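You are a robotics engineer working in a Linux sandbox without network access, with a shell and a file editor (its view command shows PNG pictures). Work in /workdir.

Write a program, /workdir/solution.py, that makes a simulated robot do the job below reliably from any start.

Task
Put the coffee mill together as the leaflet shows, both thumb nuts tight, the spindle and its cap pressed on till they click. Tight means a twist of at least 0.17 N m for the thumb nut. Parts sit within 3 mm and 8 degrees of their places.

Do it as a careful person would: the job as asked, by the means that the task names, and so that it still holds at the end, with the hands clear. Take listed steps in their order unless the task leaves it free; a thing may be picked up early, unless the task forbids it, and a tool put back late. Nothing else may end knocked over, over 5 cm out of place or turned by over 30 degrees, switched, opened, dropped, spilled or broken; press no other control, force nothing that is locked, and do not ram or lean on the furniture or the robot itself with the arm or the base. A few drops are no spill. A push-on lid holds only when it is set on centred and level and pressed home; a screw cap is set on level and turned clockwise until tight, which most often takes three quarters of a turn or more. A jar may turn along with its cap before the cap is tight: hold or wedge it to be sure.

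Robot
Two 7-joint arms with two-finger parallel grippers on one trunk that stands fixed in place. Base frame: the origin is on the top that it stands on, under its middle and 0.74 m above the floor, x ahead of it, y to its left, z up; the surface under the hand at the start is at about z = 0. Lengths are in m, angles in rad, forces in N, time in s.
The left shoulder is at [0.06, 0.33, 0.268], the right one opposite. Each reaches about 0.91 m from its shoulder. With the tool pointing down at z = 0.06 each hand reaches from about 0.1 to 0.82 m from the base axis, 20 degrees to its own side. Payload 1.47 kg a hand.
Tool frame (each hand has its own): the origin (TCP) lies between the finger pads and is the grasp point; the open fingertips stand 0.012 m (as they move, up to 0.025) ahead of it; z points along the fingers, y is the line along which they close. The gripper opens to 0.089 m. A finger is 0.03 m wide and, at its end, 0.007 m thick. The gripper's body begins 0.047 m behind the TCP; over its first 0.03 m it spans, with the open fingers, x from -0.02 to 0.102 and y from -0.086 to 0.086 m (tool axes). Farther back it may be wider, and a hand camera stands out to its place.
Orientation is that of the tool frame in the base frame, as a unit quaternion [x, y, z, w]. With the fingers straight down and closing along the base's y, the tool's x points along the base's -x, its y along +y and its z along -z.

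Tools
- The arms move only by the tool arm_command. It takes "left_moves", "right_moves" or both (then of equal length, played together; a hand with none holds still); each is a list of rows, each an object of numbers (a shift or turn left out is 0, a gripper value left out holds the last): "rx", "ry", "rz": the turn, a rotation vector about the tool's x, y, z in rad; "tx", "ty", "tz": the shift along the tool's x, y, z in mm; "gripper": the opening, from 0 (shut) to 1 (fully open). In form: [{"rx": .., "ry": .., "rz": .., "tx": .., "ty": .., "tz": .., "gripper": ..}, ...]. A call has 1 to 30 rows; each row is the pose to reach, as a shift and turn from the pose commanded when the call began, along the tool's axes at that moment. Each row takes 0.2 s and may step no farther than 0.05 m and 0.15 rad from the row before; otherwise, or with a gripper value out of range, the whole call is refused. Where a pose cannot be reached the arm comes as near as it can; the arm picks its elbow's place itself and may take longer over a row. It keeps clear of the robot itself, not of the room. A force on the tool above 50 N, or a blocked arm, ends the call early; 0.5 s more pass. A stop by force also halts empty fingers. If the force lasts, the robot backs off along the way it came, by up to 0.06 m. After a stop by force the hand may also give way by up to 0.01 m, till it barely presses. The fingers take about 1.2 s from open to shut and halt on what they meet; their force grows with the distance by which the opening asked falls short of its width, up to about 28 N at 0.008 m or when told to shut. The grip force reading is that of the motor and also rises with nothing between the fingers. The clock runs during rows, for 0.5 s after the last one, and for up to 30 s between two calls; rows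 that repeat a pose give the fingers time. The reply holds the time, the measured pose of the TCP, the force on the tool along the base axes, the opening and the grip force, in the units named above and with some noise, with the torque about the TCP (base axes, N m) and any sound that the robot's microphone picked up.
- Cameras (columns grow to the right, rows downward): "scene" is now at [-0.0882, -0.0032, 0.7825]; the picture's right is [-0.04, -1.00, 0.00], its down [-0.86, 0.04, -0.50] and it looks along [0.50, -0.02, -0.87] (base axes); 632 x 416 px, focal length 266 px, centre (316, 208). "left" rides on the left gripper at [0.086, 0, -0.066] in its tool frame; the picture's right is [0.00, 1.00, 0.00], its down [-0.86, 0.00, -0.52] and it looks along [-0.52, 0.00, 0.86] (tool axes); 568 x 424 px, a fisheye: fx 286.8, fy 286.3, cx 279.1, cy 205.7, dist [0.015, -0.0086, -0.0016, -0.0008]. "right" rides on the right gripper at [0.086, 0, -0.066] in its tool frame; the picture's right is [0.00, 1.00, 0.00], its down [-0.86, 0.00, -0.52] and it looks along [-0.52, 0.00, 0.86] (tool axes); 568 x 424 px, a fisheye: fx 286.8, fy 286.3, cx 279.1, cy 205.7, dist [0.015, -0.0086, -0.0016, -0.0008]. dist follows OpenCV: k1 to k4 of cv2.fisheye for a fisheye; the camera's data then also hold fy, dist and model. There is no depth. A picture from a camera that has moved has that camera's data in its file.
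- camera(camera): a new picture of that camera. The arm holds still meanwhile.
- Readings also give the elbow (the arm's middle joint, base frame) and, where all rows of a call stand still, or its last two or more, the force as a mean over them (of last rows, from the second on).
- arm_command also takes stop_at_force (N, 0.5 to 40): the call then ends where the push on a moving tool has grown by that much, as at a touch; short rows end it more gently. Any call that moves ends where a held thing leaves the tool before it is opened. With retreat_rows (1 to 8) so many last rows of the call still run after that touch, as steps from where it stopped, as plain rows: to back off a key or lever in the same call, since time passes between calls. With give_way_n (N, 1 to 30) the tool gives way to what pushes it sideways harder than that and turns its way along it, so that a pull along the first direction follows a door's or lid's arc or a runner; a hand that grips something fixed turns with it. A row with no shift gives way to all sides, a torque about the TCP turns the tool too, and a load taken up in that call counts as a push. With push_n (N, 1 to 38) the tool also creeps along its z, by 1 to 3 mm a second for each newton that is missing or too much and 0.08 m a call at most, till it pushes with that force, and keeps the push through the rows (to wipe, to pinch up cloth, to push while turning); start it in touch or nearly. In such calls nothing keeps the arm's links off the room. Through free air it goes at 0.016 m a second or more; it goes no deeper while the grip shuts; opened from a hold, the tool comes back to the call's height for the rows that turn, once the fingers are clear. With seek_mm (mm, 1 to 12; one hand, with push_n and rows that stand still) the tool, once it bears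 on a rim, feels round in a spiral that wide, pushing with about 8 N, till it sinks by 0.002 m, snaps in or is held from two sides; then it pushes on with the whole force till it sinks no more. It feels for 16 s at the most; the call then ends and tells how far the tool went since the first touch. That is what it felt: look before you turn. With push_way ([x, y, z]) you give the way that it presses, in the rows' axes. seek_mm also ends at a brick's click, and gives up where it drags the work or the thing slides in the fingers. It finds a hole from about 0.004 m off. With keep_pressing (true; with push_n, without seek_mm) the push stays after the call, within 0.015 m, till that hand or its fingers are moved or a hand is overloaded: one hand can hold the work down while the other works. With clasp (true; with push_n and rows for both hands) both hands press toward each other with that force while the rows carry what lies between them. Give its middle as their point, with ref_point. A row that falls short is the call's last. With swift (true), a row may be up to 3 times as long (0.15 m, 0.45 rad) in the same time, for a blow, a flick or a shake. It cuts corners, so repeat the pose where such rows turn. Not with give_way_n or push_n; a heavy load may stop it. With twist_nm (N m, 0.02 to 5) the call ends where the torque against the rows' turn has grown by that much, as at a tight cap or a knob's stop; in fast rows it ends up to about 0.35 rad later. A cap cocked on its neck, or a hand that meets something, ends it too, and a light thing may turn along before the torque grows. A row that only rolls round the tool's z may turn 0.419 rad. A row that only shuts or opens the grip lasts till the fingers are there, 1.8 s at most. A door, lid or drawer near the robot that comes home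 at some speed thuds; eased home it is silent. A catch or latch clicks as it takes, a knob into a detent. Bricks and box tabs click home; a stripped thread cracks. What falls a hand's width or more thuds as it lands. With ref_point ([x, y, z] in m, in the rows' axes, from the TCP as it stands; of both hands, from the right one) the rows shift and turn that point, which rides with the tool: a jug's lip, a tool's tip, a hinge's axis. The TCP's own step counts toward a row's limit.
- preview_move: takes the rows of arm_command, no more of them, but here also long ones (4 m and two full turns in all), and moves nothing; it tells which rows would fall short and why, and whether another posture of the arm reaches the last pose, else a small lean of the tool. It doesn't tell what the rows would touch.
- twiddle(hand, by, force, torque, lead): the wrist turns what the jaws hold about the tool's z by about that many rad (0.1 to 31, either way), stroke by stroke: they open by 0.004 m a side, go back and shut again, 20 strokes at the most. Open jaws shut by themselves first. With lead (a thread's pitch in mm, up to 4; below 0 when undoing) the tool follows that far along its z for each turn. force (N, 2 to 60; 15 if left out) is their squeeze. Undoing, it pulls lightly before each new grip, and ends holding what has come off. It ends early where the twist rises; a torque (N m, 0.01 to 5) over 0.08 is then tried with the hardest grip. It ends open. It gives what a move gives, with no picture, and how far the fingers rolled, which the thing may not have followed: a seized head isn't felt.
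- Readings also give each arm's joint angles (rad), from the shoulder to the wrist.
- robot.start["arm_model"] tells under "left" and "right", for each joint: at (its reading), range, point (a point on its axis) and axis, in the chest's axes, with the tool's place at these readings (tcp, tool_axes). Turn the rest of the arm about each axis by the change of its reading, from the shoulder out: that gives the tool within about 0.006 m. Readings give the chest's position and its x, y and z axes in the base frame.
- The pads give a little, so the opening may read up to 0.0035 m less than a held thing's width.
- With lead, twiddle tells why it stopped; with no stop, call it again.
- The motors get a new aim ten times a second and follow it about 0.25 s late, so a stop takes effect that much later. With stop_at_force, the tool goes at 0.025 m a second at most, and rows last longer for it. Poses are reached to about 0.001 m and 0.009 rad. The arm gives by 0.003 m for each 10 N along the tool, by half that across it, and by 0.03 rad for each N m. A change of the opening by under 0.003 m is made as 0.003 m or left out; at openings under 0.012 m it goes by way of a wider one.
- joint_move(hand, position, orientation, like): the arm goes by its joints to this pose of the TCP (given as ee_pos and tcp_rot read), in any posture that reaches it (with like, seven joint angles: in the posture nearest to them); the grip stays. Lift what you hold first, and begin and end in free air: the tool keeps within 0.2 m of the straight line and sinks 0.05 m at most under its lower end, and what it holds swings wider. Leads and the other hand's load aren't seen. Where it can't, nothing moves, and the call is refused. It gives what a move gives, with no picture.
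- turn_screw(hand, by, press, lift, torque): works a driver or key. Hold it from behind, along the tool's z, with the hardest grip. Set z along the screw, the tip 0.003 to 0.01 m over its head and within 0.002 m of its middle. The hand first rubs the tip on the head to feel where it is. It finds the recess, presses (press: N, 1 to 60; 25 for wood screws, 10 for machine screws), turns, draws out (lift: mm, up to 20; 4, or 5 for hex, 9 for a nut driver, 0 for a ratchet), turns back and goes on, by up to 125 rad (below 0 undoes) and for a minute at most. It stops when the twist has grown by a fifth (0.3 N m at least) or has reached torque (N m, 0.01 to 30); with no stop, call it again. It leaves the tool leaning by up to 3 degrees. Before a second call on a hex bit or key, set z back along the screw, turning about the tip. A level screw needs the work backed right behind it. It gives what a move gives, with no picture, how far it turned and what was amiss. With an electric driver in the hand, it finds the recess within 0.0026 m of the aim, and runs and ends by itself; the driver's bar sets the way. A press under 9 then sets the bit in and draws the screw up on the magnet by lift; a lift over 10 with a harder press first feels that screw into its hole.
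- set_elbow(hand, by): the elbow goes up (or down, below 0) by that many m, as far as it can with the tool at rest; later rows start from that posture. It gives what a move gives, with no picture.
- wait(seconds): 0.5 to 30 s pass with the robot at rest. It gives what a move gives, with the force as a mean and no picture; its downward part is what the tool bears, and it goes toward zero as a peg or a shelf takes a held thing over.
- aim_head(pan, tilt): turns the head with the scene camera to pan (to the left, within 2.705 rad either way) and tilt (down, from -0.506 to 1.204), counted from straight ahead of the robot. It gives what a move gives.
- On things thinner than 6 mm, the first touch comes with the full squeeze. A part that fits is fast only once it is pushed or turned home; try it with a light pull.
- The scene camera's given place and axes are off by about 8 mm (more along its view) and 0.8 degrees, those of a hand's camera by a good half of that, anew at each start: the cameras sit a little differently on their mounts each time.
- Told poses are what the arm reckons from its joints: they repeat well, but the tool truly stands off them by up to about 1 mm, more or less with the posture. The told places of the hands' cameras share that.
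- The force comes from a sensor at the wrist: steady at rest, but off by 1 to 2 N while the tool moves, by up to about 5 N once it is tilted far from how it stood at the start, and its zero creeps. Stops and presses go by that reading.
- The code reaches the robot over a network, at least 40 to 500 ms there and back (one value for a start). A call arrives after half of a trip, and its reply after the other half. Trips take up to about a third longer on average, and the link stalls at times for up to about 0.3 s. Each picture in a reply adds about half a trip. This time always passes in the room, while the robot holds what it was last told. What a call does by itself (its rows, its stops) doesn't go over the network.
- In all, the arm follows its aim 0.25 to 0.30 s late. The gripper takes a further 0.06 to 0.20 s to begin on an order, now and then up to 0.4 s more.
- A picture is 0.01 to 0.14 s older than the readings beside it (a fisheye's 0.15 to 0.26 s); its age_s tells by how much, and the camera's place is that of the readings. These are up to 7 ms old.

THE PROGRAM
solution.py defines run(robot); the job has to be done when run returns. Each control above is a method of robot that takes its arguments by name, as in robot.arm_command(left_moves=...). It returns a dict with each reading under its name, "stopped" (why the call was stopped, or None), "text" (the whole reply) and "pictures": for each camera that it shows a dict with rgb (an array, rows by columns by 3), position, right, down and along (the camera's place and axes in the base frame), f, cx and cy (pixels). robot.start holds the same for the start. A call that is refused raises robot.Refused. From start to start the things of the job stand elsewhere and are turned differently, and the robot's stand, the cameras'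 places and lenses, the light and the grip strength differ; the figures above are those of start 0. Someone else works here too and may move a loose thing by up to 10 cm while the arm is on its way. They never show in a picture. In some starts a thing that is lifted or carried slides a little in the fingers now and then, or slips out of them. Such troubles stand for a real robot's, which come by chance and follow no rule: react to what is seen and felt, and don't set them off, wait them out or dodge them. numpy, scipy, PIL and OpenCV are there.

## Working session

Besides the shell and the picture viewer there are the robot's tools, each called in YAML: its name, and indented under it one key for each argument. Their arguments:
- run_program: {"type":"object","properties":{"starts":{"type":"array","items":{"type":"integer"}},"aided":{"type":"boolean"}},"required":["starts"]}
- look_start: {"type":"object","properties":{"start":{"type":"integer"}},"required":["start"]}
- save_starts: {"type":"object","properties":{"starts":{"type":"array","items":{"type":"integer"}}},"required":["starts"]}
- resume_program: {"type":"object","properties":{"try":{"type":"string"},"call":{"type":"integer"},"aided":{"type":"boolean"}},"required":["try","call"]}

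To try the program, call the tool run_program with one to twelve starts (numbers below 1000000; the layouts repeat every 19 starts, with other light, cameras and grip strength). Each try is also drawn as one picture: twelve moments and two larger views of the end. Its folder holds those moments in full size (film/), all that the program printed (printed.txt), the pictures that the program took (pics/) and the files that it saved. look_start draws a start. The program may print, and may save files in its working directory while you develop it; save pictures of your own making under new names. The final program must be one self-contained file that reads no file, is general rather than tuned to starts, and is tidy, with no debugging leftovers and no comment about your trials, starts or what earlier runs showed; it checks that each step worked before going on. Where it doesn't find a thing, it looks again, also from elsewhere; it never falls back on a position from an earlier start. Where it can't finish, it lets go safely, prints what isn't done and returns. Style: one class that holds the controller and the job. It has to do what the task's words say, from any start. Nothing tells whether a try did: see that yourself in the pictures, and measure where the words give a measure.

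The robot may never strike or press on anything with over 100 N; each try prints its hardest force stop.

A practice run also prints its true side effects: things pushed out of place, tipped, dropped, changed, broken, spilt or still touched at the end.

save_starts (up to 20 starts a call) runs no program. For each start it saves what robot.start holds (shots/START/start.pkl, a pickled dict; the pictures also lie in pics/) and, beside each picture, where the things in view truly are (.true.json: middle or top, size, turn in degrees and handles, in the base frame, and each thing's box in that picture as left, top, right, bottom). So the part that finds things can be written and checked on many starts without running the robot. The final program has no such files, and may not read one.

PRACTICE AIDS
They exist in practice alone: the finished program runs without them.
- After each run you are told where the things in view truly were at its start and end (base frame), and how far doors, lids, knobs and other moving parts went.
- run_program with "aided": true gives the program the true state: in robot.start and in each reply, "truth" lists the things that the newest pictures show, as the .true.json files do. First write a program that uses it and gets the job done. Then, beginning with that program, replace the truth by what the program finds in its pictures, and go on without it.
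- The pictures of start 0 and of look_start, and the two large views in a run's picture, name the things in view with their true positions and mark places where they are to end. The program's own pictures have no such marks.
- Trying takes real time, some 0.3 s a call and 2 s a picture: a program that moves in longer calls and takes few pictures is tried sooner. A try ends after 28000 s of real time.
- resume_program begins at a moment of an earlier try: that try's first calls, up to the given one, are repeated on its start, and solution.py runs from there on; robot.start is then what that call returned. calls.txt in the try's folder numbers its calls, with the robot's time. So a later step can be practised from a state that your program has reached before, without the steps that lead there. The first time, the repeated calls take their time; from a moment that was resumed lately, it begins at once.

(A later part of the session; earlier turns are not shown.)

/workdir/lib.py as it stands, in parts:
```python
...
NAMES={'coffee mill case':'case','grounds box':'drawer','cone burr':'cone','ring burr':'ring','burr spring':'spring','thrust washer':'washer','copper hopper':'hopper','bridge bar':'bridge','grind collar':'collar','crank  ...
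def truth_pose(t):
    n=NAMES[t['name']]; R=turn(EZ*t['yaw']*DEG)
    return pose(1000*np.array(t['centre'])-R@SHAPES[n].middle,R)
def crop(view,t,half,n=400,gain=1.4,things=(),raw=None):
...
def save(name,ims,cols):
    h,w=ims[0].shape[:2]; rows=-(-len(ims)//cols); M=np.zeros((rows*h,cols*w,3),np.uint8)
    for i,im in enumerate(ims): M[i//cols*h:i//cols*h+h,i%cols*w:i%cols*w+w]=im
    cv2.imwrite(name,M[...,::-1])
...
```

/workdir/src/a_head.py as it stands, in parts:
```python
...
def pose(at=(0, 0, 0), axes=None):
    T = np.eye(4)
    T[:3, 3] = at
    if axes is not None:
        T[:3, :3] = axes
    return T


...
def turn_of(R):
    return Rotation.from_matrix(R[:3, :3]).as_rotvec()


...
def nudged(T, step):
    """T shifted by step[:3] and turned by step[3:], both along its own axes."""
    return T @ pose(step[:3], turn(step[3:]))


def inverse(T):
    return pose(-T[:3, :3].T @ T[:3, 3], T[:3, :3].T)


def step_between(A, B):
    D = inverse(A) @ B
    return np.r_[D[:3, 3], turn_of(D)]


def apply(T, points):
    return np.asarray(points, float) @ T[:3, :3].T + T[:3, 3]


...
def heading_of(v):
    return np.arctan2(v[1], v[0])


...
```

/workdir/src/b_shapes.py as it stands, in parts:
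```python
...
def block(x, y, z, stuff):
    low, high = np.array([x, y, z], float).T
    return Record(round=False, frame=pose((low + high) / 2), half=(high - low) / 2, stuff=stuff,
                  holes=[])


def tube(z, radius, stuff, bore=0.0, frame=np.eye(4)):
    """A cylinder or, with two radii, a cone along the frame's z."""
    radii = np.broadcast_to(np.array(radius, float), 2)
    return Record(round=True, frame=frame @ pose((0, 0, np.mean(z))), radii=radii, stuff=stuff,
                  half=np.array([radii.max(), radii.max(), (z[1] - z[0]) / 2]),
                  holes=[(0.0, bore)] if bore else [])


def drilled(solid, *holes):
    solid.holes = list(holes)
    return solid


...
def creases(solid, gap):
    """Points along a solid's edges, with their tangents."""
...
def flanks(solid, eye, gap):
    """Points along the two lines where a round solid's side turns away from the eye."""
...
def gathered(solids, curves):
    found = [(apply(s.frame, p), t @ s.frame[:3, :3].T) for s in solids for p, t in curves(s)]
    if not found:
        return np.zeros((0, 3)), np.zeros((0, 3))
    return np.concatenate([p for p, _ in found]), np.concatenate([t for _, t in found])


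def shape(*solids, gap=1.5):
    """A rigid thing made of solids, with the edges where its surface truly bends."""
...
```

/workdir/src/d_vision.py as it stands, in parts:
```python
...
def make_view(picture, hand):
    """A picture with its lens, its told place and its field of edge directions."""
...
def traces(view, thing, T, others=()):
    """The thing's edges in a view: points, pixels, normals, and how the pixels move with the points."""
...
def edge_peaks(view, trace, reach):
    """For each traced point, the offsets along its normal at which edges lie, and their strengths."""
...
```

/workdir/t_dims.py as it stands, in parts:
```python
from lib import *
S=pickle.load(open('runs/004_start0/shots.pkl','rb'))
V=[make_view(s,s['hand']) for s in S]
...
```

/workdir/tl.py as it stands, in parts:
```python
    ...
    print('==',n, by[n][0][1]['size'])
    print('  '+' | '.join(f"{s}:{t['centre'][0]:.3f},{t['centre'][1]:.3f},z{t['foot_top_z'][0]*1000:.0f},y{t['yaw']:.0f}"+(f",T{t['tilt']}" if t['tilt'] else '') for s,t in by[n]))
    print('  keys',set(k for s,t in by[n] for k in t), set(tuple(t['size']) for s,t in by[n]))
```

View /workdir/v/case.png

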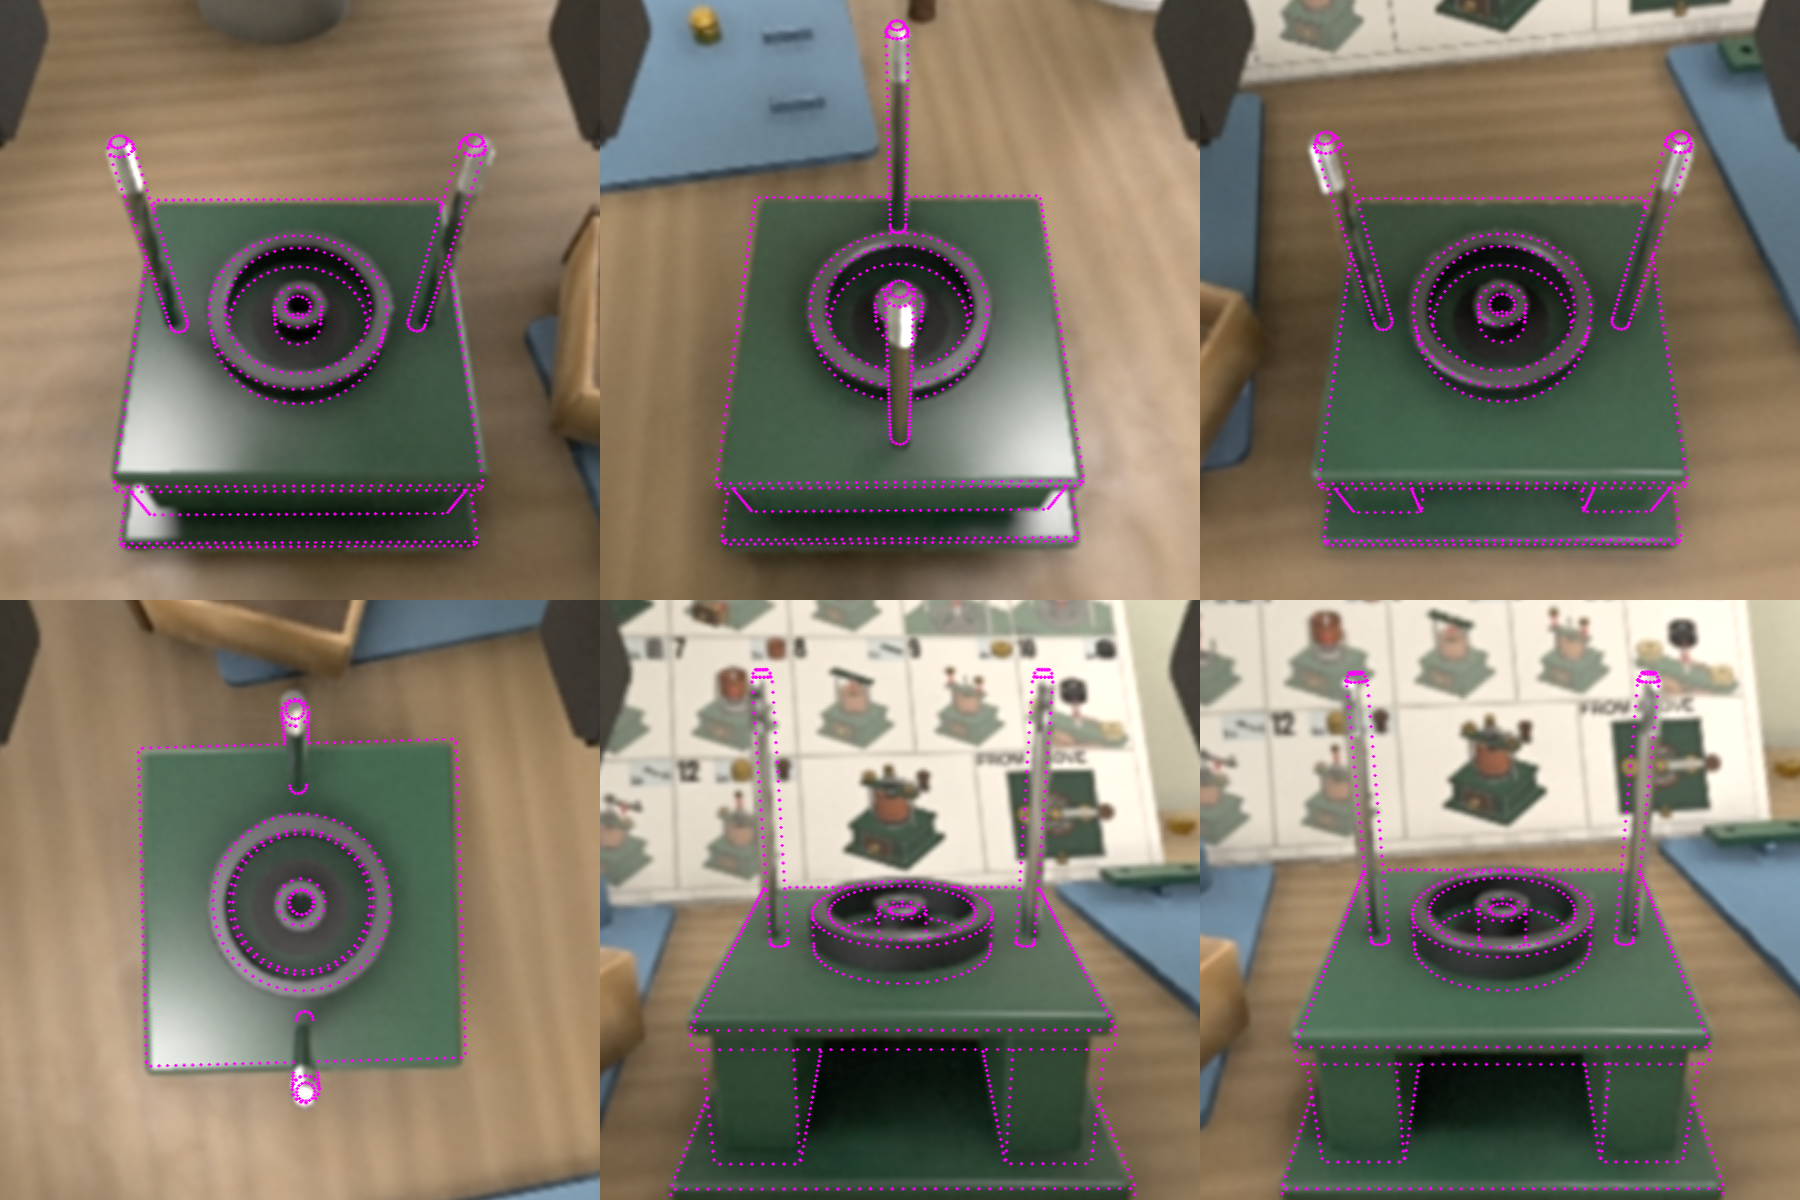

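```bash
cd /workdir; cat > dimfit.py <<'E'
from lib import *
def allpts(solids,gap,eye):
    a=gathered(solids,lambda s:creases(s,gap)); b=gathered([s for s in solids if s.round],lambda s:flanks(s,eye,gap))
    return np.r_[a[0],b[0]]
def dimfit(items,lens_free,err0,reach=(5,4,3,3,2,2,2),verbose=True):
    """items: list of dict(views,build,p,sig,T,slack,gap); joint fit with per-hand mount errors"""
    err=dict(err0); hands=['left','right']
    for it in items: it['p0']=dict(it['p']); it['T0']=it['T'].copy()
    for span in reach:
        off=12; idx=[]
        for it in items: idx.append(off); off+=6+len(it['p'])
        Js=[];Os=[];Ss=[]; stiff=np.zeros(off); stray=np.zeros(off)
        for k,h in enumerate(hands):
            stiff[6*k:6*k+6]=1/np.square(lens_free); stray[6*k:6*k+6]=step_between(np.eye(4) if lens_free[0]>.1 else err0[h],err[h])
        for it,o in zip(items,idx):
            keys=list(it['p']); gap=it['gap']; T=it['T']
            sol=it['build'](Record(**it['p'])); th=shape(*sol,gap=gap); it['shape']=th
            stiff[o:o+6]=1/np.square(it['slack']); stray[o:o+6]=step_between(it['T0'],T)
            for j,k in enumerate(keys): stiff[o+6+j]=1/it.get('sig',{}).get(k,3)**2; stray[o+6+j]=it['p'][k]-it['p0'][k]
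            for v in it['views']:
                v.camera=v.told@err[v.hand]
                tr=traces(v,th,T)
                if not len(tr.points): continue
                eye=apply(inverse(T),v.camera[:3,3]); A=allpts(sol,gap,eye); loc=apply(inverse(T),tr.points)
                from scipy.spatial import cKDTree
                ii=cKDTree(A).query(loc)[1]
                J=np.zeros((len(loc),off)); a=tr.across@T[:3,:3]
                J[:,o:o+6]=np.c_[a,np.cross(loc,a)]
                c=tr.across@v.camera[:3,:3]; hk=6*hands.index(v.hand)
                J[:,hk:hk+6]=-np.c_[c,np.cross(apply(inverse(v.camera),tr.points),c)]
                for j,k in enumerate(keys):
                    for e in (1e-4,-1e-4):
                        B=allpts(it['build'](Record(**{**it['p'],k:it['p'][k]+e})),gap,eye)
                        if len(B)==len(A): J[:,o+6+j]=((B-A)[ii]/e*a).sum(1); break
                pk=edge_peaks(v,tr,span); Js.append(J);Os.append(pk[0]);Ss.append(pk[1])
        J,O,S=map(np.concatenate,(Js,Os,Ss)); step=np.zeros(off)
        for width in np.geomspace(.6*span,max(.2*span,.55),8):
            m=O-(J@step)[:,None]; odds=S*np.exp(-.5*(m/width)**2); w=odds/(odds.sum(1,keepdims=True)+.15)
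            H=(J.T*(w.sum(1)/(3*width)**2))@J+np.diag(stiff)
            step+=np.linalg.solve(H,J.T@(w*m).sum(1)/(3*width)**2-stiff*(stray+step))
        for k,h in enumerate(hands): err[h]=nudged(err[h],step[6*k:6*k+6])
        for it,o in zip(items,idx):
            it['T']=nudged(it['T'],step[o:o+6])
            for j,k in enumerate(it['p']): it['p'][k]+=step[o+6+j]
    sd=np.sqrt(np.diag(np.linalg.inv(H)))
    if verbose:
        print('support',odds.max(1).mean())
        for k,h in enumerate(hands): print(h,step_between(np.eye(4),err[h])*[1,1,1,57.3,57.3,57.3],sd[6*k:6*k+6]*[1,1,1,57.3,57.3,57.3])
        for it,o in zip(items,idx): print(it['name'],it['T'][:3,3],'%.1f'%(heading_of(it['T'][:3,0])/DEG),' '.join(f'{k}={v:.2f}({sd[o+6+j]:.1f})' for j,(k,v) in enumerate(it['p'].items())))
    return err
FW=FORWARD
B=dict(
case=(lambda p:[block((-p.b,p.b),(-p.b,p.b),(0,p.bz),'green'),block((-p.w,-p.t),(-p.wy,p.wy),(p.bz,p.tz0),'green'),block((p.t,p.w),(-p.wy,p.wy),(p.bz,p.tz0),'green'),block((-p.t,p.t),(40,p.wy),(p.bz,p.tz0),'green'),block((-p.top,p.top),(-p.top,p.top),(p.tz0,p.tz),'green'),tube((p.tz,p.sz),p.sr,'dark',bore=p.sb),tube((p.tz,p.oz),p.orr,'dark',bore=p.ob),*[tube(z,r,'steel',frame=pose((x,0,0))) for x in (-p.post,p.post) for z,r in (((p.tz,p.pz),p.pr),((p.pz,p.ptop),(p.pr,p.pr2)))]],
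  dict(b=65,bz=8,w=55,wy=55,t=30,tz0=51,tz=57,top=57,sz=67,sr=30,sb=24.5,oz=68,orr=8,ob=4.3,post=44,pz=141,ptop=143,pr=3,pr2=2),3),
drawer=(lambda p:[block((-p.w,p.w),(-42,p.l),(0,p.f),'wood'),block((-p.w,-p.i),(-42,p.l),(p.f,p.h),'wood'),block((p.i,p.w),(-42,p.l),(p.f,p.h),'wood'),block((-p.i,p.i),(p.li,p.l),(p.f,p.h),'wood'),block((-p.i,p.i),(-42,-p.fi),(p.f,p.h),'wood'),block((-p.fw,p.fw),(-p.fy,-42),(0,p.fh),'brown'),tube((p.fy,p.k0),p.kr0,'brass',frame=pose((0,0,p.kz))@FW),tube((p.k0,p.k1),p.kr,'brass',frame=pose((0,0,p.kz))@FW)],
  dict(w=27,l=44,f=3,i=24,h=36,li=41,fi=39,fw=29,fy=47,fh=38,k0=56,k1=65,kr0=3.5,kr=7,kz=19),2),
spindle=(lambda p:[tube((26,p.h),p.r,'steel')],dict(h=110,r=4),2),
cone=(lambda p:[tube((0,p.z),(p.r0,p.r1),'dark',bore=p.b),tube((p.z,p.h),p.r2,'dark',bore=p.b)],dict(z=16,h=24,r0=14.5,r1=9,r2=9,b=4.5),1),
ring=(lambda p:[tube((0,p.h),p.r,'steel',bore=p.b)],dict(h=24,r=24,b=18.5),1.5),
spring=(lambda p:[tube((0,p.h),p.r,'steel',bore=p.b)],dict(h=22,r=7,b=5),1),
washer=(lambda p:[tube((0,p.h),p.r,'brass',bore=p.b)],dict(h=4,r=12,b=4.6),1),
hopper=(lambda p:[tube((0,p.z),p.r,'copper',bore=p.b0),tube((p.z,p.h),p.r,'copper',bore=p.b)],dict(z=12,h=50,r=30,b0=24.5,b=28),2),
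bridge=(lambda p:[drilled(block((-p.l,p.l),(-p.w,p.w),(0,p.h),'green'),(-p.x,p.b),(0,p.c),(p.x,p.b))],dict(l=56,w=12,h=7,x=44,b=3.8,c=4.6),1.5),
nut=(lambda p:[tube((0,p.z),p.r0,'brass',bore=p.b),tube((p.z,p.h),p.r,'brass',bore=p.b)],dict(z=4,h=14,r0=7,r=12.2,b=3.2),1),
collar=(lambda p:[tube((0,p.h),p.r,'dark',bore=p.b)],dict(h=18,r=14.7,b=4.5),1),
crank=(lambda p:[tube((0,p.h),p.r,'steel',bore=p.b),block((8,p.l),(-p.w,p.w),(p.z0,p.z1),'steel'),tube((p.z1,p.ph),p.pr,'steel',frame=pose((p.x,0,0)))],dict(h=12,r=9.5,b=4.4,l=83,w=5,z0=2,z1=6,ph=25,pr=3,x=78),1),
cap=(lambda p:[tube((0,p.z0),p.r,'brass'),tube((p.z0,p.z1),6.5,'brass'),tube((p.z1,p.h),(p.r1,p.r2),'brass')],dict(z0=11,z1=13,h=17,r=8.5,r1=8.5,r2=5.5),1),
grip=(lambda p:[tube((0,p.z0),(p.r0,p.r1),'brown'),tube((p.z0,p.z1),(p.r1,p.r2),'brown'),tube((p.z1,p.z2),p.r2,'brown'),tube((p.z2,p.h),(p.r2,p.r3),'brown')],dict(z0=12,z1=24,z2=30,h=35,r0=9,r1=8.5,r2=12.3,r3=7),1))
if __name__=='__main__':
    S=pickle.load(open('runs/004_start0/shots.pkl','rb'))
    V=[make_view(s,s['hand']) for s in S]
    for s,v in list(zip(S,V))[:12]: print(step_between(pose(1000*s['tool'][0],s['tool'][1]),v.told)[:3],s['tool'][0])
    TT={t['name']:t for t in json.load(open('shots/0/pics/000_scene.true.json'))['things']}
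    items=[]
    for name,t in TT.items():
        if name not in NAMES: continue
        n=NAMES[name]; T=truth_pose(t); T[2,3]=1000*t['foot_top_z'][0]
        if n=='drawer': T=T@pose((0,-1,0))
        vs=[v for s,v in zip(S,V) if s['tag'] in(name,n)]
        items.append(dict(name=n,views=vs,build=B[n][0],p=dict(B[n][1]),gap=B[n][2],T=T,slack=[1,1,.3,.003,.003,.02],sig={'h':.3,'b':.3 if n=='case' else 1,'ptop':.3,'fh':.3,'ph':.3}))
    err=dimfit(items,[4,4,4,.01,.01,.01],{'left':np.eye(4),'right':np.eye(4)},reach=(10,8,6,5,4,3,3,2,2,2))
    ims=[]
    for it in items[1:]:
        th=it['shape']
        for v in it['views'][1:]: ims.append(crop(v,apply(it['T'],th.middle),np.ptp(th.hull,axis=0).max()*.6+4,300,things=[(th,it['T'])]))
    save('v/p1.png',ims,6)
    it=items[0]; save('v/case.png',[crop(V[i],(284,-33,70),100,600,things=[(it['shape'],it['T'])]) for i in (0,5,6)],3)
E
time python3 dimfit.py
```

```text
[ 86.77   0.81 -65.91] [ 0.31 -0.04  0.19]
[ 86.15   0.37 -65.93] [ 0.29 -0.01  0.19]
[ 86.07  -0.53 -65.84] [ 0.26 -0.03  0.19]
[ 86.97  -0.52 -65.86] [ 0.28 -0.06  0.19]
[ 86.71  -0.14 -65.71] [0.29 0.01 0.19]
[ 86.28  -0.34 -65.91] [ 0.17 -0.01  0.15]
[ 86.22  -0.22 -65.75] [ 0.18 -0.01  0.2 ]
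[ 86.04  -0.53 -66.05] [ 0.5  -0.25  0.06]
[ 86.13  -0.72 -65.81] [ 0.47 -0.25  0.07]
[ 86.49  -0.7  -65.77] [ 0.44 -0.25  0.08]
[ 86.08  -0.59 -66.11] [ 0.5  -0.46  0.05]
[ 86.16   0.11 -65.95] [ 0.47 -0.46  0.06]
support 0.49940017492650635
left [ 1.35  2.8   0.25  0.06  0.19 -0.69] [0.41 0.31 0.61 0.09 0.08 0.14]
right [ 0.3  -5.09  1.36  0.16  0.08  0.87] [0.14 0.18 0.25 0.05 0.04 0.05]
case [284.17 -33.09   0.31] -100.1 b=64.29(0.1) bz=11.54(0.3) w=52.62(0.2) wy=57.16(0.2) t=29.25(0.1) tz0=51.96(0.3) tz=59.95(0.2) top=55.82(0.1) sz=70.94(0.2) sr=31.02(0.1) sb=25.05(0.1) oz=71.17(0.3) orr=8.77(0.1) ob=4.45(0.2) post=44.38(0.1) pz=142.70(0.2) ptop=142.99(0.2) pr=2.64(0.0) pr2=2.18(0.1)
drawer [295.8  104.8    7.92] -115.8 w=27.51(0.1) l=41.61(0.3) f=-0.28(0.2) i=27.58(0.1) h=36.60(0.2) li=41.96(0.3) fi=38.61(0.1) fw=28.00(0.3) fy=42.30(0.1) fh=37.83(0.2) k0=56.00(3.0) k1=65.51(0.2) kr0=2.47(0.3) kr=2.46(0.2) kz=18.75(0.3)
cone [441.17 219.46   7.63] 150.0 z=14.29(0.2) h=23.39(0.2) r0=14.99(0.1) r1=9.64(0.1) r2=9.10(0.1) b=4.55(0.1)
ring [451.96 311.1    7.78] 108.0 h=23.65(0.2) r=23.04(0.1) b=18.47(0.1)
spring [393.43 228.93   7.83] -29.0 h=21.73(0.2) r=5.86(0.1) b=5.85(0.1)
washer [310.16 199.44  15.35] -90.0 h=3.28(0.2) r=11.49(0.1) b=4.77(0.1)
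hopper [180.23 238.63  -0.09] -135.0 z=15.75(0.4) h=49.57(0.3) r=27.75(0.1) b0=24.12(0.1) b=27.78(0.1)
bridge [ 457.06 -250.23   15.95] -90.3 l=56.92(0.2) w=8.23(0.1) h=6.54(0.1) x=41.25(0.4) b=3.21(0.3) c=8.55(0.1)
collar [ 461.24 -463.3     0.23] 127.0 h=17.38(0.2) r=15.03(0.1) b=4.62(0.1)
crank [ 465.68 -410.28    8.04] 90.5 h=11.85(0.2) r=7.07(0.1) b=6.48(0.1) l=83.31(0.4) w=0.00(0.0) z0=2.92(0.2) z1=2.93(0.2) ph=25.07(0.2) pr=0.00(0.1) x=76.56(0.2)
grip [ 223.81 -293.21   -0.13] 90.0 z0=11.70(1.1) z1=23.09(0.5) z2=29.35(2.5) h=35.01(0.2) r0=9.53(0.2) r1=8.50(0.3) r2=12.38(0.2) r3=11.88(0.1)
spindle [459.8  114.9    7.75] -90.0 h=109.68(0.3) r=2.91(0.1)
nut [ 350.47 -366.34    7.99] 177.0 z=4.25(0.2) h=14.21(0.2) r0=12.44(0.1) r=12.21(0.1) b=3.42(0.1)
cap [ 358.31 -281.12    7.91] -89.0 z0=10.60(0.2) z1=13.58(0.3) h=16.62(0.2) r=8.38(0.1) r1=8.59(0.1) r2=8.36(0.1)
real	0m13.948s
user	0m16.637s
sys	0m0.503s
```

View /workdir/v/p1.png

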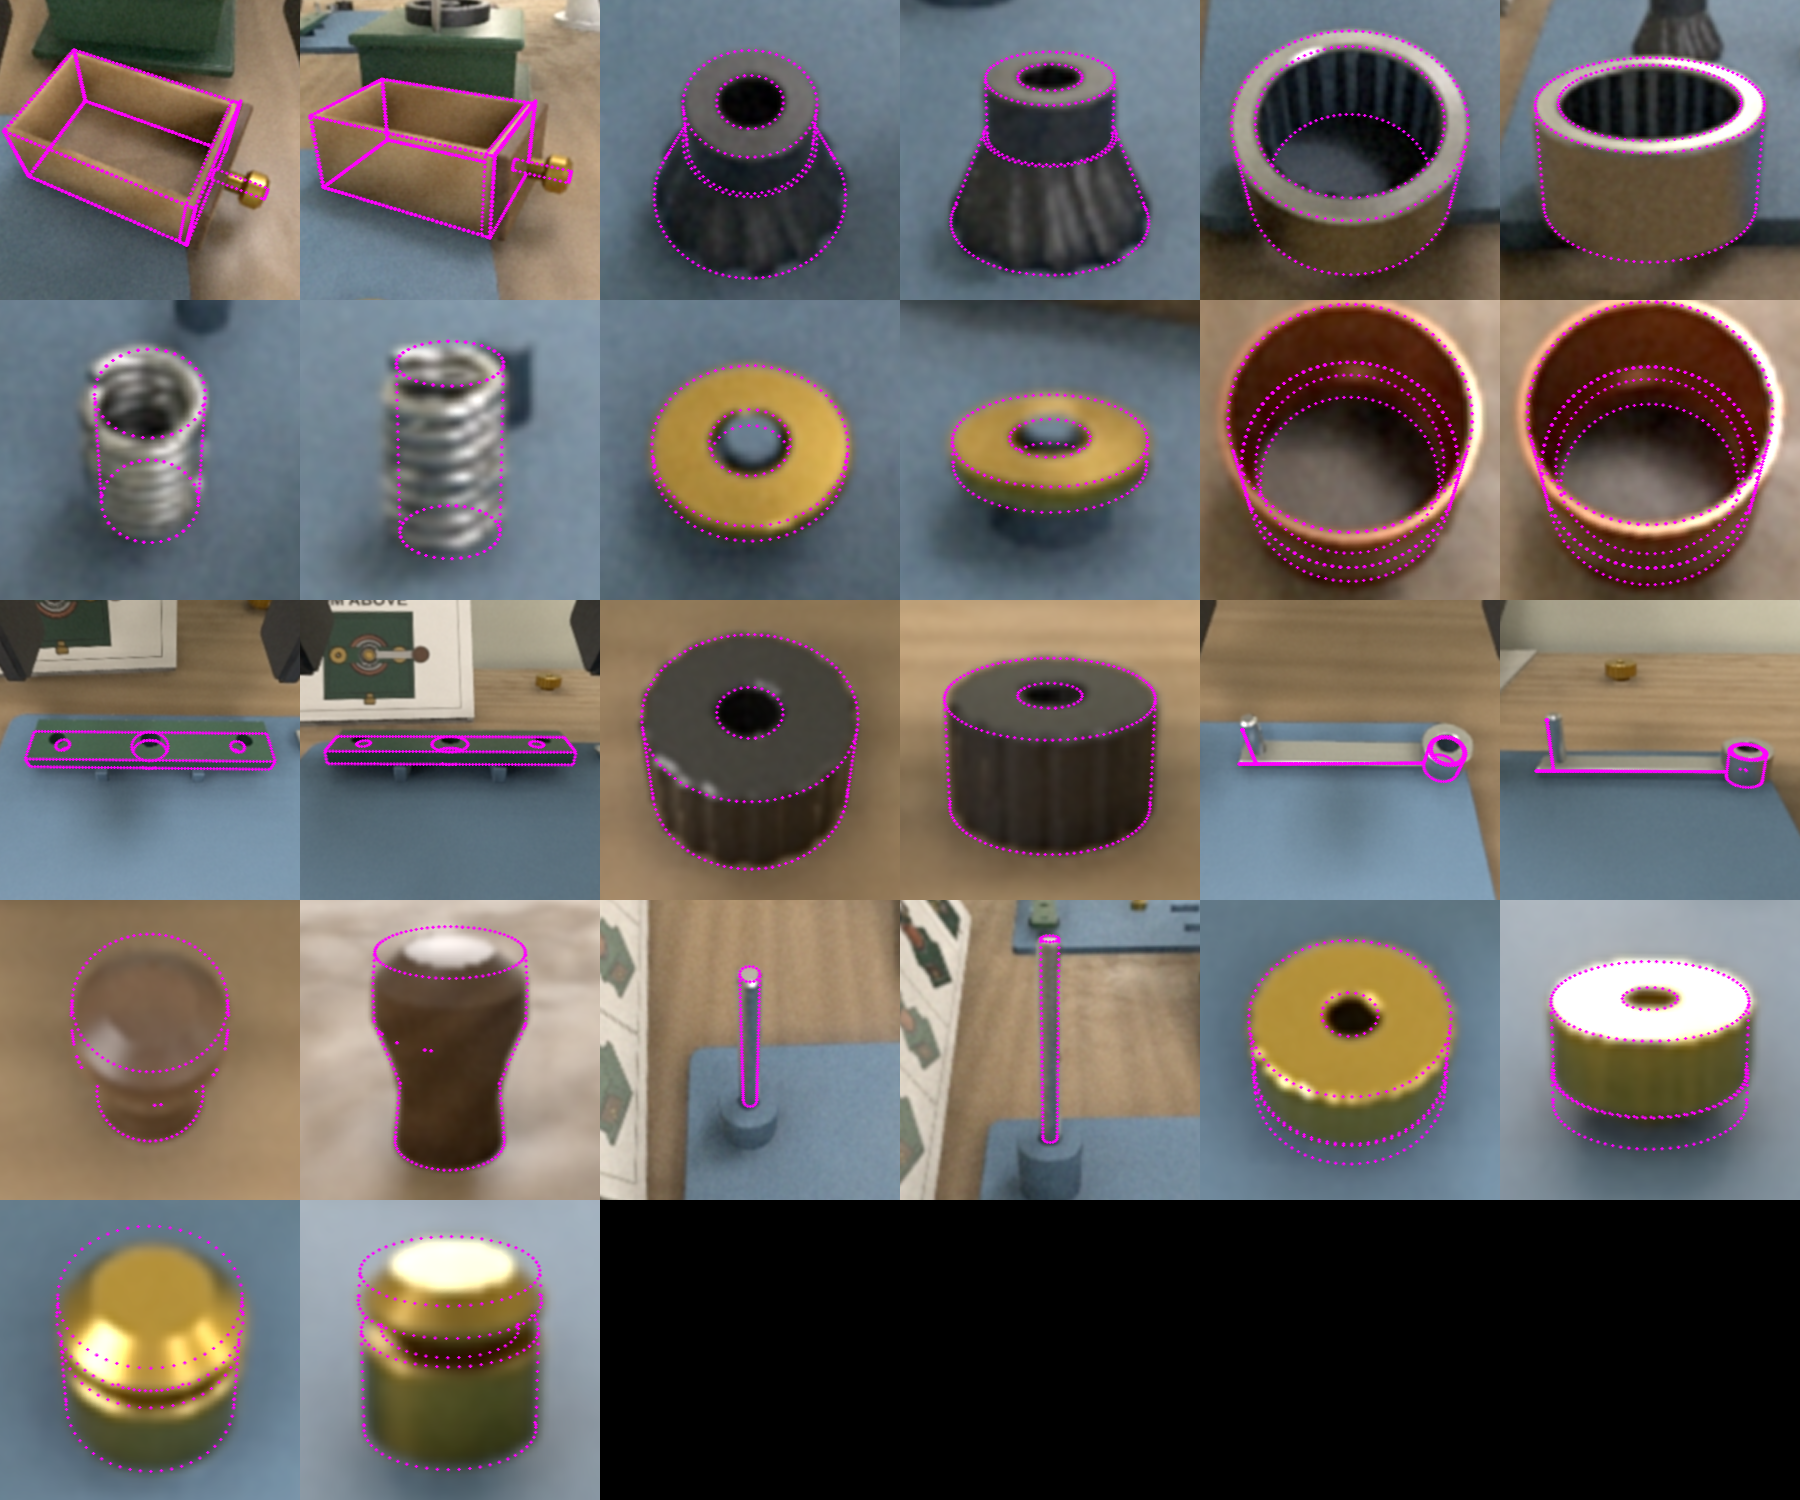

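```bash
cd /workdir; cat > t_dims2.py <<'E'
from dimfit import *
S=pickle.load(open('runs/004_start0/shots.pkl','rb'))
V=[make_view(s,s['hand']) for s in S]
MOUNT=pose((86.4,0,-65.9),np.c_[EY,[-.8563,0,-.5165],[-.5165,0,.8563]])
for s,v in list(zip(S,V))[::2]:
    T=pose(1000*s['tool'][0],s['tool'][1])@MOUNT
    print(s['hand'],(v.told[:3,3]-T[:3,3]),turn_of(v.told@inverse(T))*1000,s['tool'][0],np.array(s['q']))
TT={t['name']:t for t in json.load(open('shots/0/pics/000_scene.true.json'))['things']}
B['case'][1].update(bz=10,w=52.5,wy=55,t=29.3,tz0=52,tz=60,top=56,sz=71,sr=31,sb=25,oz=71,orr=8.8,ob=4.4,post=44.2,pz=141,pr=3)
B['bridge'][1].update(x=44); B['cone'][1].update(z=14.5,r0=15)
for mode in ('told','tool'):
    if mode=='tool':
        for s,v in zip(S,V): v.told=pose((pose(1000*s['tool'][0],s['tool'][1])@MOUNT)[:3,3],v.told[:3,:3])
    items=[]
    for name,t in TT.items():
        if name not in NAMES: continue
        n=NAMES[name]; T=truth_pose(t); T[2,3]=1000*t['foot_top_z'][0]
        if n=='drawer': T=T@pose((0,1,0))
        vs=[v for s,v in zip(S,V) if s['tag'] in(name,n)]
        items.append(dict(name=n,views=vs,build=B[n][0],p=dict(B[n][1]),gap=B[n][2],T=T,slack=[1,1,.3,.003,.003,.02],sig={'h':.3,'b':.3 if n=='case' else 1,'ptop':.3,'fh':.3,'ph':.3}))
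    e0={'left':nudged(np.eye(4),np.r_[1.35,2.8,.25,np.radians([.06,.19,-.69])]),'right':nudged(np.eye(4),np.r_[.3,-5.09,1.36,np.radians([.16,.08,.87])])}
    err=dimfit(items,[4,4,4,.01,.01,.01],e0,reach=(3,2.5,2,2,2,2,2))
    if mode=='told':
        ims=[]
        for it in items[1:]:
            if it['name'] in ('cone','collar','washer','ring'): continue
            th=it['shape']
            for v in it['views'][1:]: ims.append(crop(v,apply(it['T'],th.middle),np.ptp(th.hull,axis=0).max()*.6+4,300,things=[(th,it['T'])]))
        it=items[0]; ims2=[crop(V[i],(284,-33,70),90,600,things=[(it['shape'],it['T'])]) for i in (0,5,6)]
        save('v/p1.png',ims,6); save('v/case.png',ims2,3)
        cv2.imwrite('v/p1.png',np.vstack([cv2.imread('v/p1.png'),cv2.imread('v/case.png')]))
E
python3 t_dims2.py
```

```text
right [ 0.23 -0.86  0.01] [ 1.11  1.96 -1.61] [ 0.31 -0.04  0.19] [-0.69 -1.11  1.19  2.31  0.98  1.51  0.24]
right [ 0.23 -0.58 -0.06] [ 0.34  0.75 -0.94] [ 0.26 -0.03  0.19] [ 0.98 -0.33  0.02  2.48  0.    0.99 -1.97]
right [ 0.07 -0.38 -0.01] [-0.06  2.02 -2.25] [0.29 0.01 0.19] [-0.96 -0.94  1.62  1.8   0.53  1.73  2.21]
right [ 0.19 -0.25  0.04] [ 0.41  1.31 -4.55] [ 0.18 -0.01  0.2 ] [ 1.29 -0.28  0.41  2.53 -0.74  1.25 -0.91]
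right [ 0.28 -0.72 -0.07] [-0.48  0.88 -1.99] [ 0.47 -0.25  0.07] [-1.27  1.32  1.63  2.36 -1.41  1.41 -2.05]
right [ 0.38 -0.59  0.02] [ 0.61  0.87 -3.15] [ 0.5  -0.46  0.05] [-1.15  1.57  1.63  1.58 -1.31  2.12 -2.62]
right [-0.33 -0.66 -0.07] [ 1.24  0.05 -2.76] [ 0.44 -0.46  0.07] [-2.21  1.15  1.46  2.7  -1.84  0.69 -2.45]
right [ 0.26 -0.67  0.25] [ 1.74  0.33 -3.05] [ 0.48 -0.37  0.07] [-1.56  1.25  1.61  2.35 -1.36  1.32 -2.37]
right [ 0.34 -0.53 -0.14] [-1.17 -0.23 -1.07] [ 0.26 -0.29  0.06] [-1.52  1.6   1.63  2.57 -1.04  1.88 -2.  ]
right [ 0.48 -0.65 -0.03] [-0.22  3.02 -2.53] [ 0.23 -0.31  0.08] [-0.85 -0.48  0.58  2.92  0.63  1.19  0.26]
right [ 0.02 -0.47  0.08] [ 0.17 -1.19 -3.74] [ 0.36 -0.37  0.07] [-1.46 -1.47  1.41  2.75  1.44  1.51  2.06]
right [ 0.28 -0.51 -0.06] [ 0.34  1.56 -1.58] [ 0.4  -0.28  0.05] [-1.93 -0.69  1.96  2.17  0.61  1.37  2.74]
right [ 0.16 -0.52 -0.09] [ 0.43  1.74 -1.51] [ 0.37 -0.3   0.07] [ 0.28  0.03 -0.45  2.52  0.5   1.02  0.52]
left [ 0.41  0.61 -0.62] [ 0.15  1.49 -3.33] [0.29 0.11 0.1 ] [-0.37 -0.76  1.15  2.73  0.94  0.98  1.61]
left [ 0.45  0.48 -0.79] [-1.32  1.   -4.22] [0.44 0.18 0.06] [ 0.73  0.31 -0.15  2.2  -0.48  1.    2.48]
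left [ 0.44  1.1  -1.49] [-2.67  1.33 -1.71] [0.44 0.24 0.08] [ 0.68  0.07 -0.69  2.5   0.88  0.8   0.87]
left [ 0.35  0.63 -0.88] [-1.33  2.23 -3.52] [0.45 0.3  0.07] [ 0.43  0.03 -0.37  2.52  0.14  0.59  1.51]
left [ 0.27  0.35 -0.89] [-0.48  1.12 -2.04] [0.39 0.19 0.06] [ 0.34  0.21  0.29  2.35 -0.58  1.03  2.63]
left [ 0.57  0.73 -1.28] [-1.41  1.64 -2.88] [0.39 0.25 0.08] [ 0.56 -0.09 -0.59  2.67  0.78  0.73  0.9 ]
left [ 0.3   0.73 -1.09] [-0.74  2.12 -2.05] [0.31 0.19 0.07] [ 0.44 -0.32  0.06  2.9   0.15  0.53  1.94]
left [ 0.47  0.37 -1.02] [-1.84  1.42 -3.15] [0.18 0.2  0.09] [ 0.43 -0.48  0.73  2.84  0.05  1.16  2.57]
left [ 0.52  0.33 -0.79] [-0.98  1.75 -2.49] [0.19 0.25 0.2 ] [ 0.85 -1.3  -0.26  2.93 -0.21  1.53  2.21]
left [ 0.3   0.23 -0.39] [ 1.56  1.19 -2.13] [0.46 0.12 0.17] [ 0.51  0.   -0.04  2.24  0.08  0.87  1.98]
support 0.5540936850648623
left [ 2.03  2.24 -1.58 -0.16 -0.03 -0.12] [0.43 0.33 0.66 0.09 0.09 0.16]
right [ 0.23 -5.21  2.36  0.17  0.11  0.92] [0.13 0.17 0.24 0.05 0.04 0.05]
case [284.1  -33.06  -0.13] -100.1 b=64.32(0.1) bz=9.98(0.3) w=52.75(0.2) wy=51.32(0.2) t=29.81(0.1) tz0=52.28(0.3) tz=60.27(0.2) top=55.59(0.1) sz=71.10(0.2) sr=30.93(0.1) sb=24.93(0.1) oz=71.36(0.3) orr=8.75(0.1) ob=4.43(0.2) post=44.25(0.1) pz=142.69(0.2) ptop=143.00(0.2) pr=2.60(0.0) pr2=2.15(0.1)
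drawer [296.69 104.34   8.37] -116.5 w=27.88(0.1) l=42.38(0.4) f=3.51(0.4) i=24.60(0.1) h=36.40(0.2) li=42.57(0.4) fi=39.87(0.2) fw=28.01(0.3) fy=48.36(0.2) fh=38.36(0.2) k0=56.25(0.2) k1=64.74(0.3) kr0=3.22(0.2) kr=7.28(0.2) kz=17.07(0.3)
cone [441.31 219.57   7.63] 150.0 z=14.30(0.2) h=23.49(0.2) r0=15.21(0.1) r1=9.76(0.1) r2=9.24(0.1) b=4.62(0.1)
ring [452.07 311.19   7.76] 108.0 h=23.77(0.2) r=23.37(0.1) b=18.69(0.1)
spring [393.61 229.02   7.8 ] -29.0 h=21.82(0.2) r=5.98(0.1) b=5.96(0.1)
washer [310.29 199.51  15.33] -90.0 h=3.30(0.2) r=11.65(0.1) b=4.84(0.1)
hopper [180.25 238.6   -0.23] -135.0 z=14.06(0.5) h=49.63(0.3) r=30.03(0.1) b0=24.48(0.1) b=28.18(0.1)
bridge [ 460.71 -250.22   15.97] -90.3 l=56.44(0.1) w=12.04(0.1) h=6.59(0.1) x=44.64(0.2) b=3.69(0.1) c=4.67(0.1)
collar [ 461.05 -463.31    0.16] 127.0 h=17.29(0.2) r=14.92(0.1) b=4.60(0.1)
crank [ 468.89 -410.65    7.89] 89.1 h=11.77(0.2) r=9.92(0.1) b=4.42(0.1) l=82.66(0.3) w=5.02(0.0) z0=3.57(0.2) z1=5.28(0.2) ph=24.91(0.2) pr=1.19(0.1) x=77.40(0.2)
grip [ 223.87 -293.2    -0.23] 90.0 z0=12.43(1.2) z1=23.07(0.5) z2=30.16(0.2) h=34.89(0.2) r0=9.48(0.2) r1=8.31(0.3) r2=12.25(0.1) r3=7.00(0.1)
spindle [459.98 114.88   7.81] -90.0 h=109.75(0.3) r=2.96(0.1)
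nut [ 350.39 -366.34    7.99] 177.0 z=3.88(0.3) h=14.00(0.2) r0=6.41(0.6) r=12.09(0.1) b=3.47(0.1)
cap [ 358.25 -281.11    8.01] -89.0 z0=10.54(0.2) z1=13.16(0.2) h=16.75(0.2) r=8.58(0.1) r1=8.54(0.1) r2=5.53(0.1)
support 0.5623462530035864
left [ 2.62  1.12 -2.56 -0.14 -0.04 -0.4 ] [0.43 0.33 0.66 0.09 0.08 0.15]
right [ 0.23 -5.28  2.18  0.18  0.13  0.92] [0.13 0.17 0.24 0.05 0.04 0.05]
case [283.84 -32.58  -0.11] -100.0 b=64.37(0.1) bz=9.84(0.3) w=52.72(0.2) wy=51.39(0.2) t=29.79(0.1) tz0=52.19(0.3) tz=60.18(0.2) top=55.62(0.1) sz=71.00(0.2) sr=30.97(0.1) sb=24.93(0.1) oz=71.25(0.3) orr=8.76(0.1) ob=4.47(0.2) post=44.23(0.1) pz=142.72(0.2) ptop=142.96(0.2) pr=2.57(0.0) pr2=2.21(0.1)
drawer [295.96 105.42   7.96] -116.0 w=28.08(0.1) l=43.82(0.4) f=3.93(0.4) i=24.79(0.1) h=36.68(0.2) li=44.00(0.4) fi=38.80(0.1) fw=27.87(0.6) fy=42.00(0.1) fh=37.18(0.2) k0=55.47(0.2) k1=63.92(0.2) kr0=3.46(0.2) kr=7.37(0.2) kz=17.44(0.3)
cone [441.43 220.23   8.29] 150.0 z=14.73(0.2) h=23.75(0.2) r0=15.20(0.1) r1=9.84(0.1) r2=9.22(0.1) b=4.65(0.1)
ring [452.34 311.42   7.78] 108.0 h=23.60(0.2) r=23.68(0.1) b=18.67(0.1)
spring [393.78 229.71   8.2 ] -29.0 h=21.91(0.2) r=6.00(0.1) b=6.00(0.1)
washer [310.64 200.17  15.84] -90.0 h=3.51(0.2) r=11.71(0.1) b=4.85(0.1)
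hopper [180.31 239.4   -0.  ] -135.0 z=14.22(0.5) h=49.85(0.3) r=30.22(0.1) b0=24.66(0.1) b=28.39(0.1)
bridge [ 460.21 -249.51   16.22] -90.3 l=56.40(0.1) w=12.04(0.1) h=6.61(0.1) x=44.61(0.2) b=3.70(0.1) c=4.64(0.1)
collar [ 460.53 -463.02    0.46] 127.0 h=17.26(0.2) r=14.85(0.1) b=4.53(0.1)
crank [ 468.44 -409.92    7.98] 89.0 h=11.73(0.2) r=9.94(0.1) b=4.39(0.1) l=82.58(0.3) w=5.04(0.0) z0=3.52(0.2) z1=5.25(0.2) ph=24.98(0.2) pr=2.00(0.1) x=76.38(0.2)
grip [ 223.41 -292.55   -0.27] 90.0 z0=11.82(1.2) z1=23.46(0.5) z2=30.22(0.2) h=34.89(0.2) r0=9.47(0.2) r1=8.46(0.3) r2=12.28(0.1) r3=7.02(0.1)
spindle [459.99 115.58   7.93] -90.0 h=109.87(0.3) r=3.00(0.1)
nut [ 349.97 -365.79    8.08] 177.0 z=4.04(0.3) h=14.10(0.2) r0=6.49(0.5) r=12.07(0.1) b=3.44(0.1)
cap [ 357.96 -280.47    7.97] -89.0 z0=10.57(0.2) z1=13.21(0.2) h=16.77(0.2) r=8.56(0.1) r1=8.55(0.1) r2=5.54(0.1)
```

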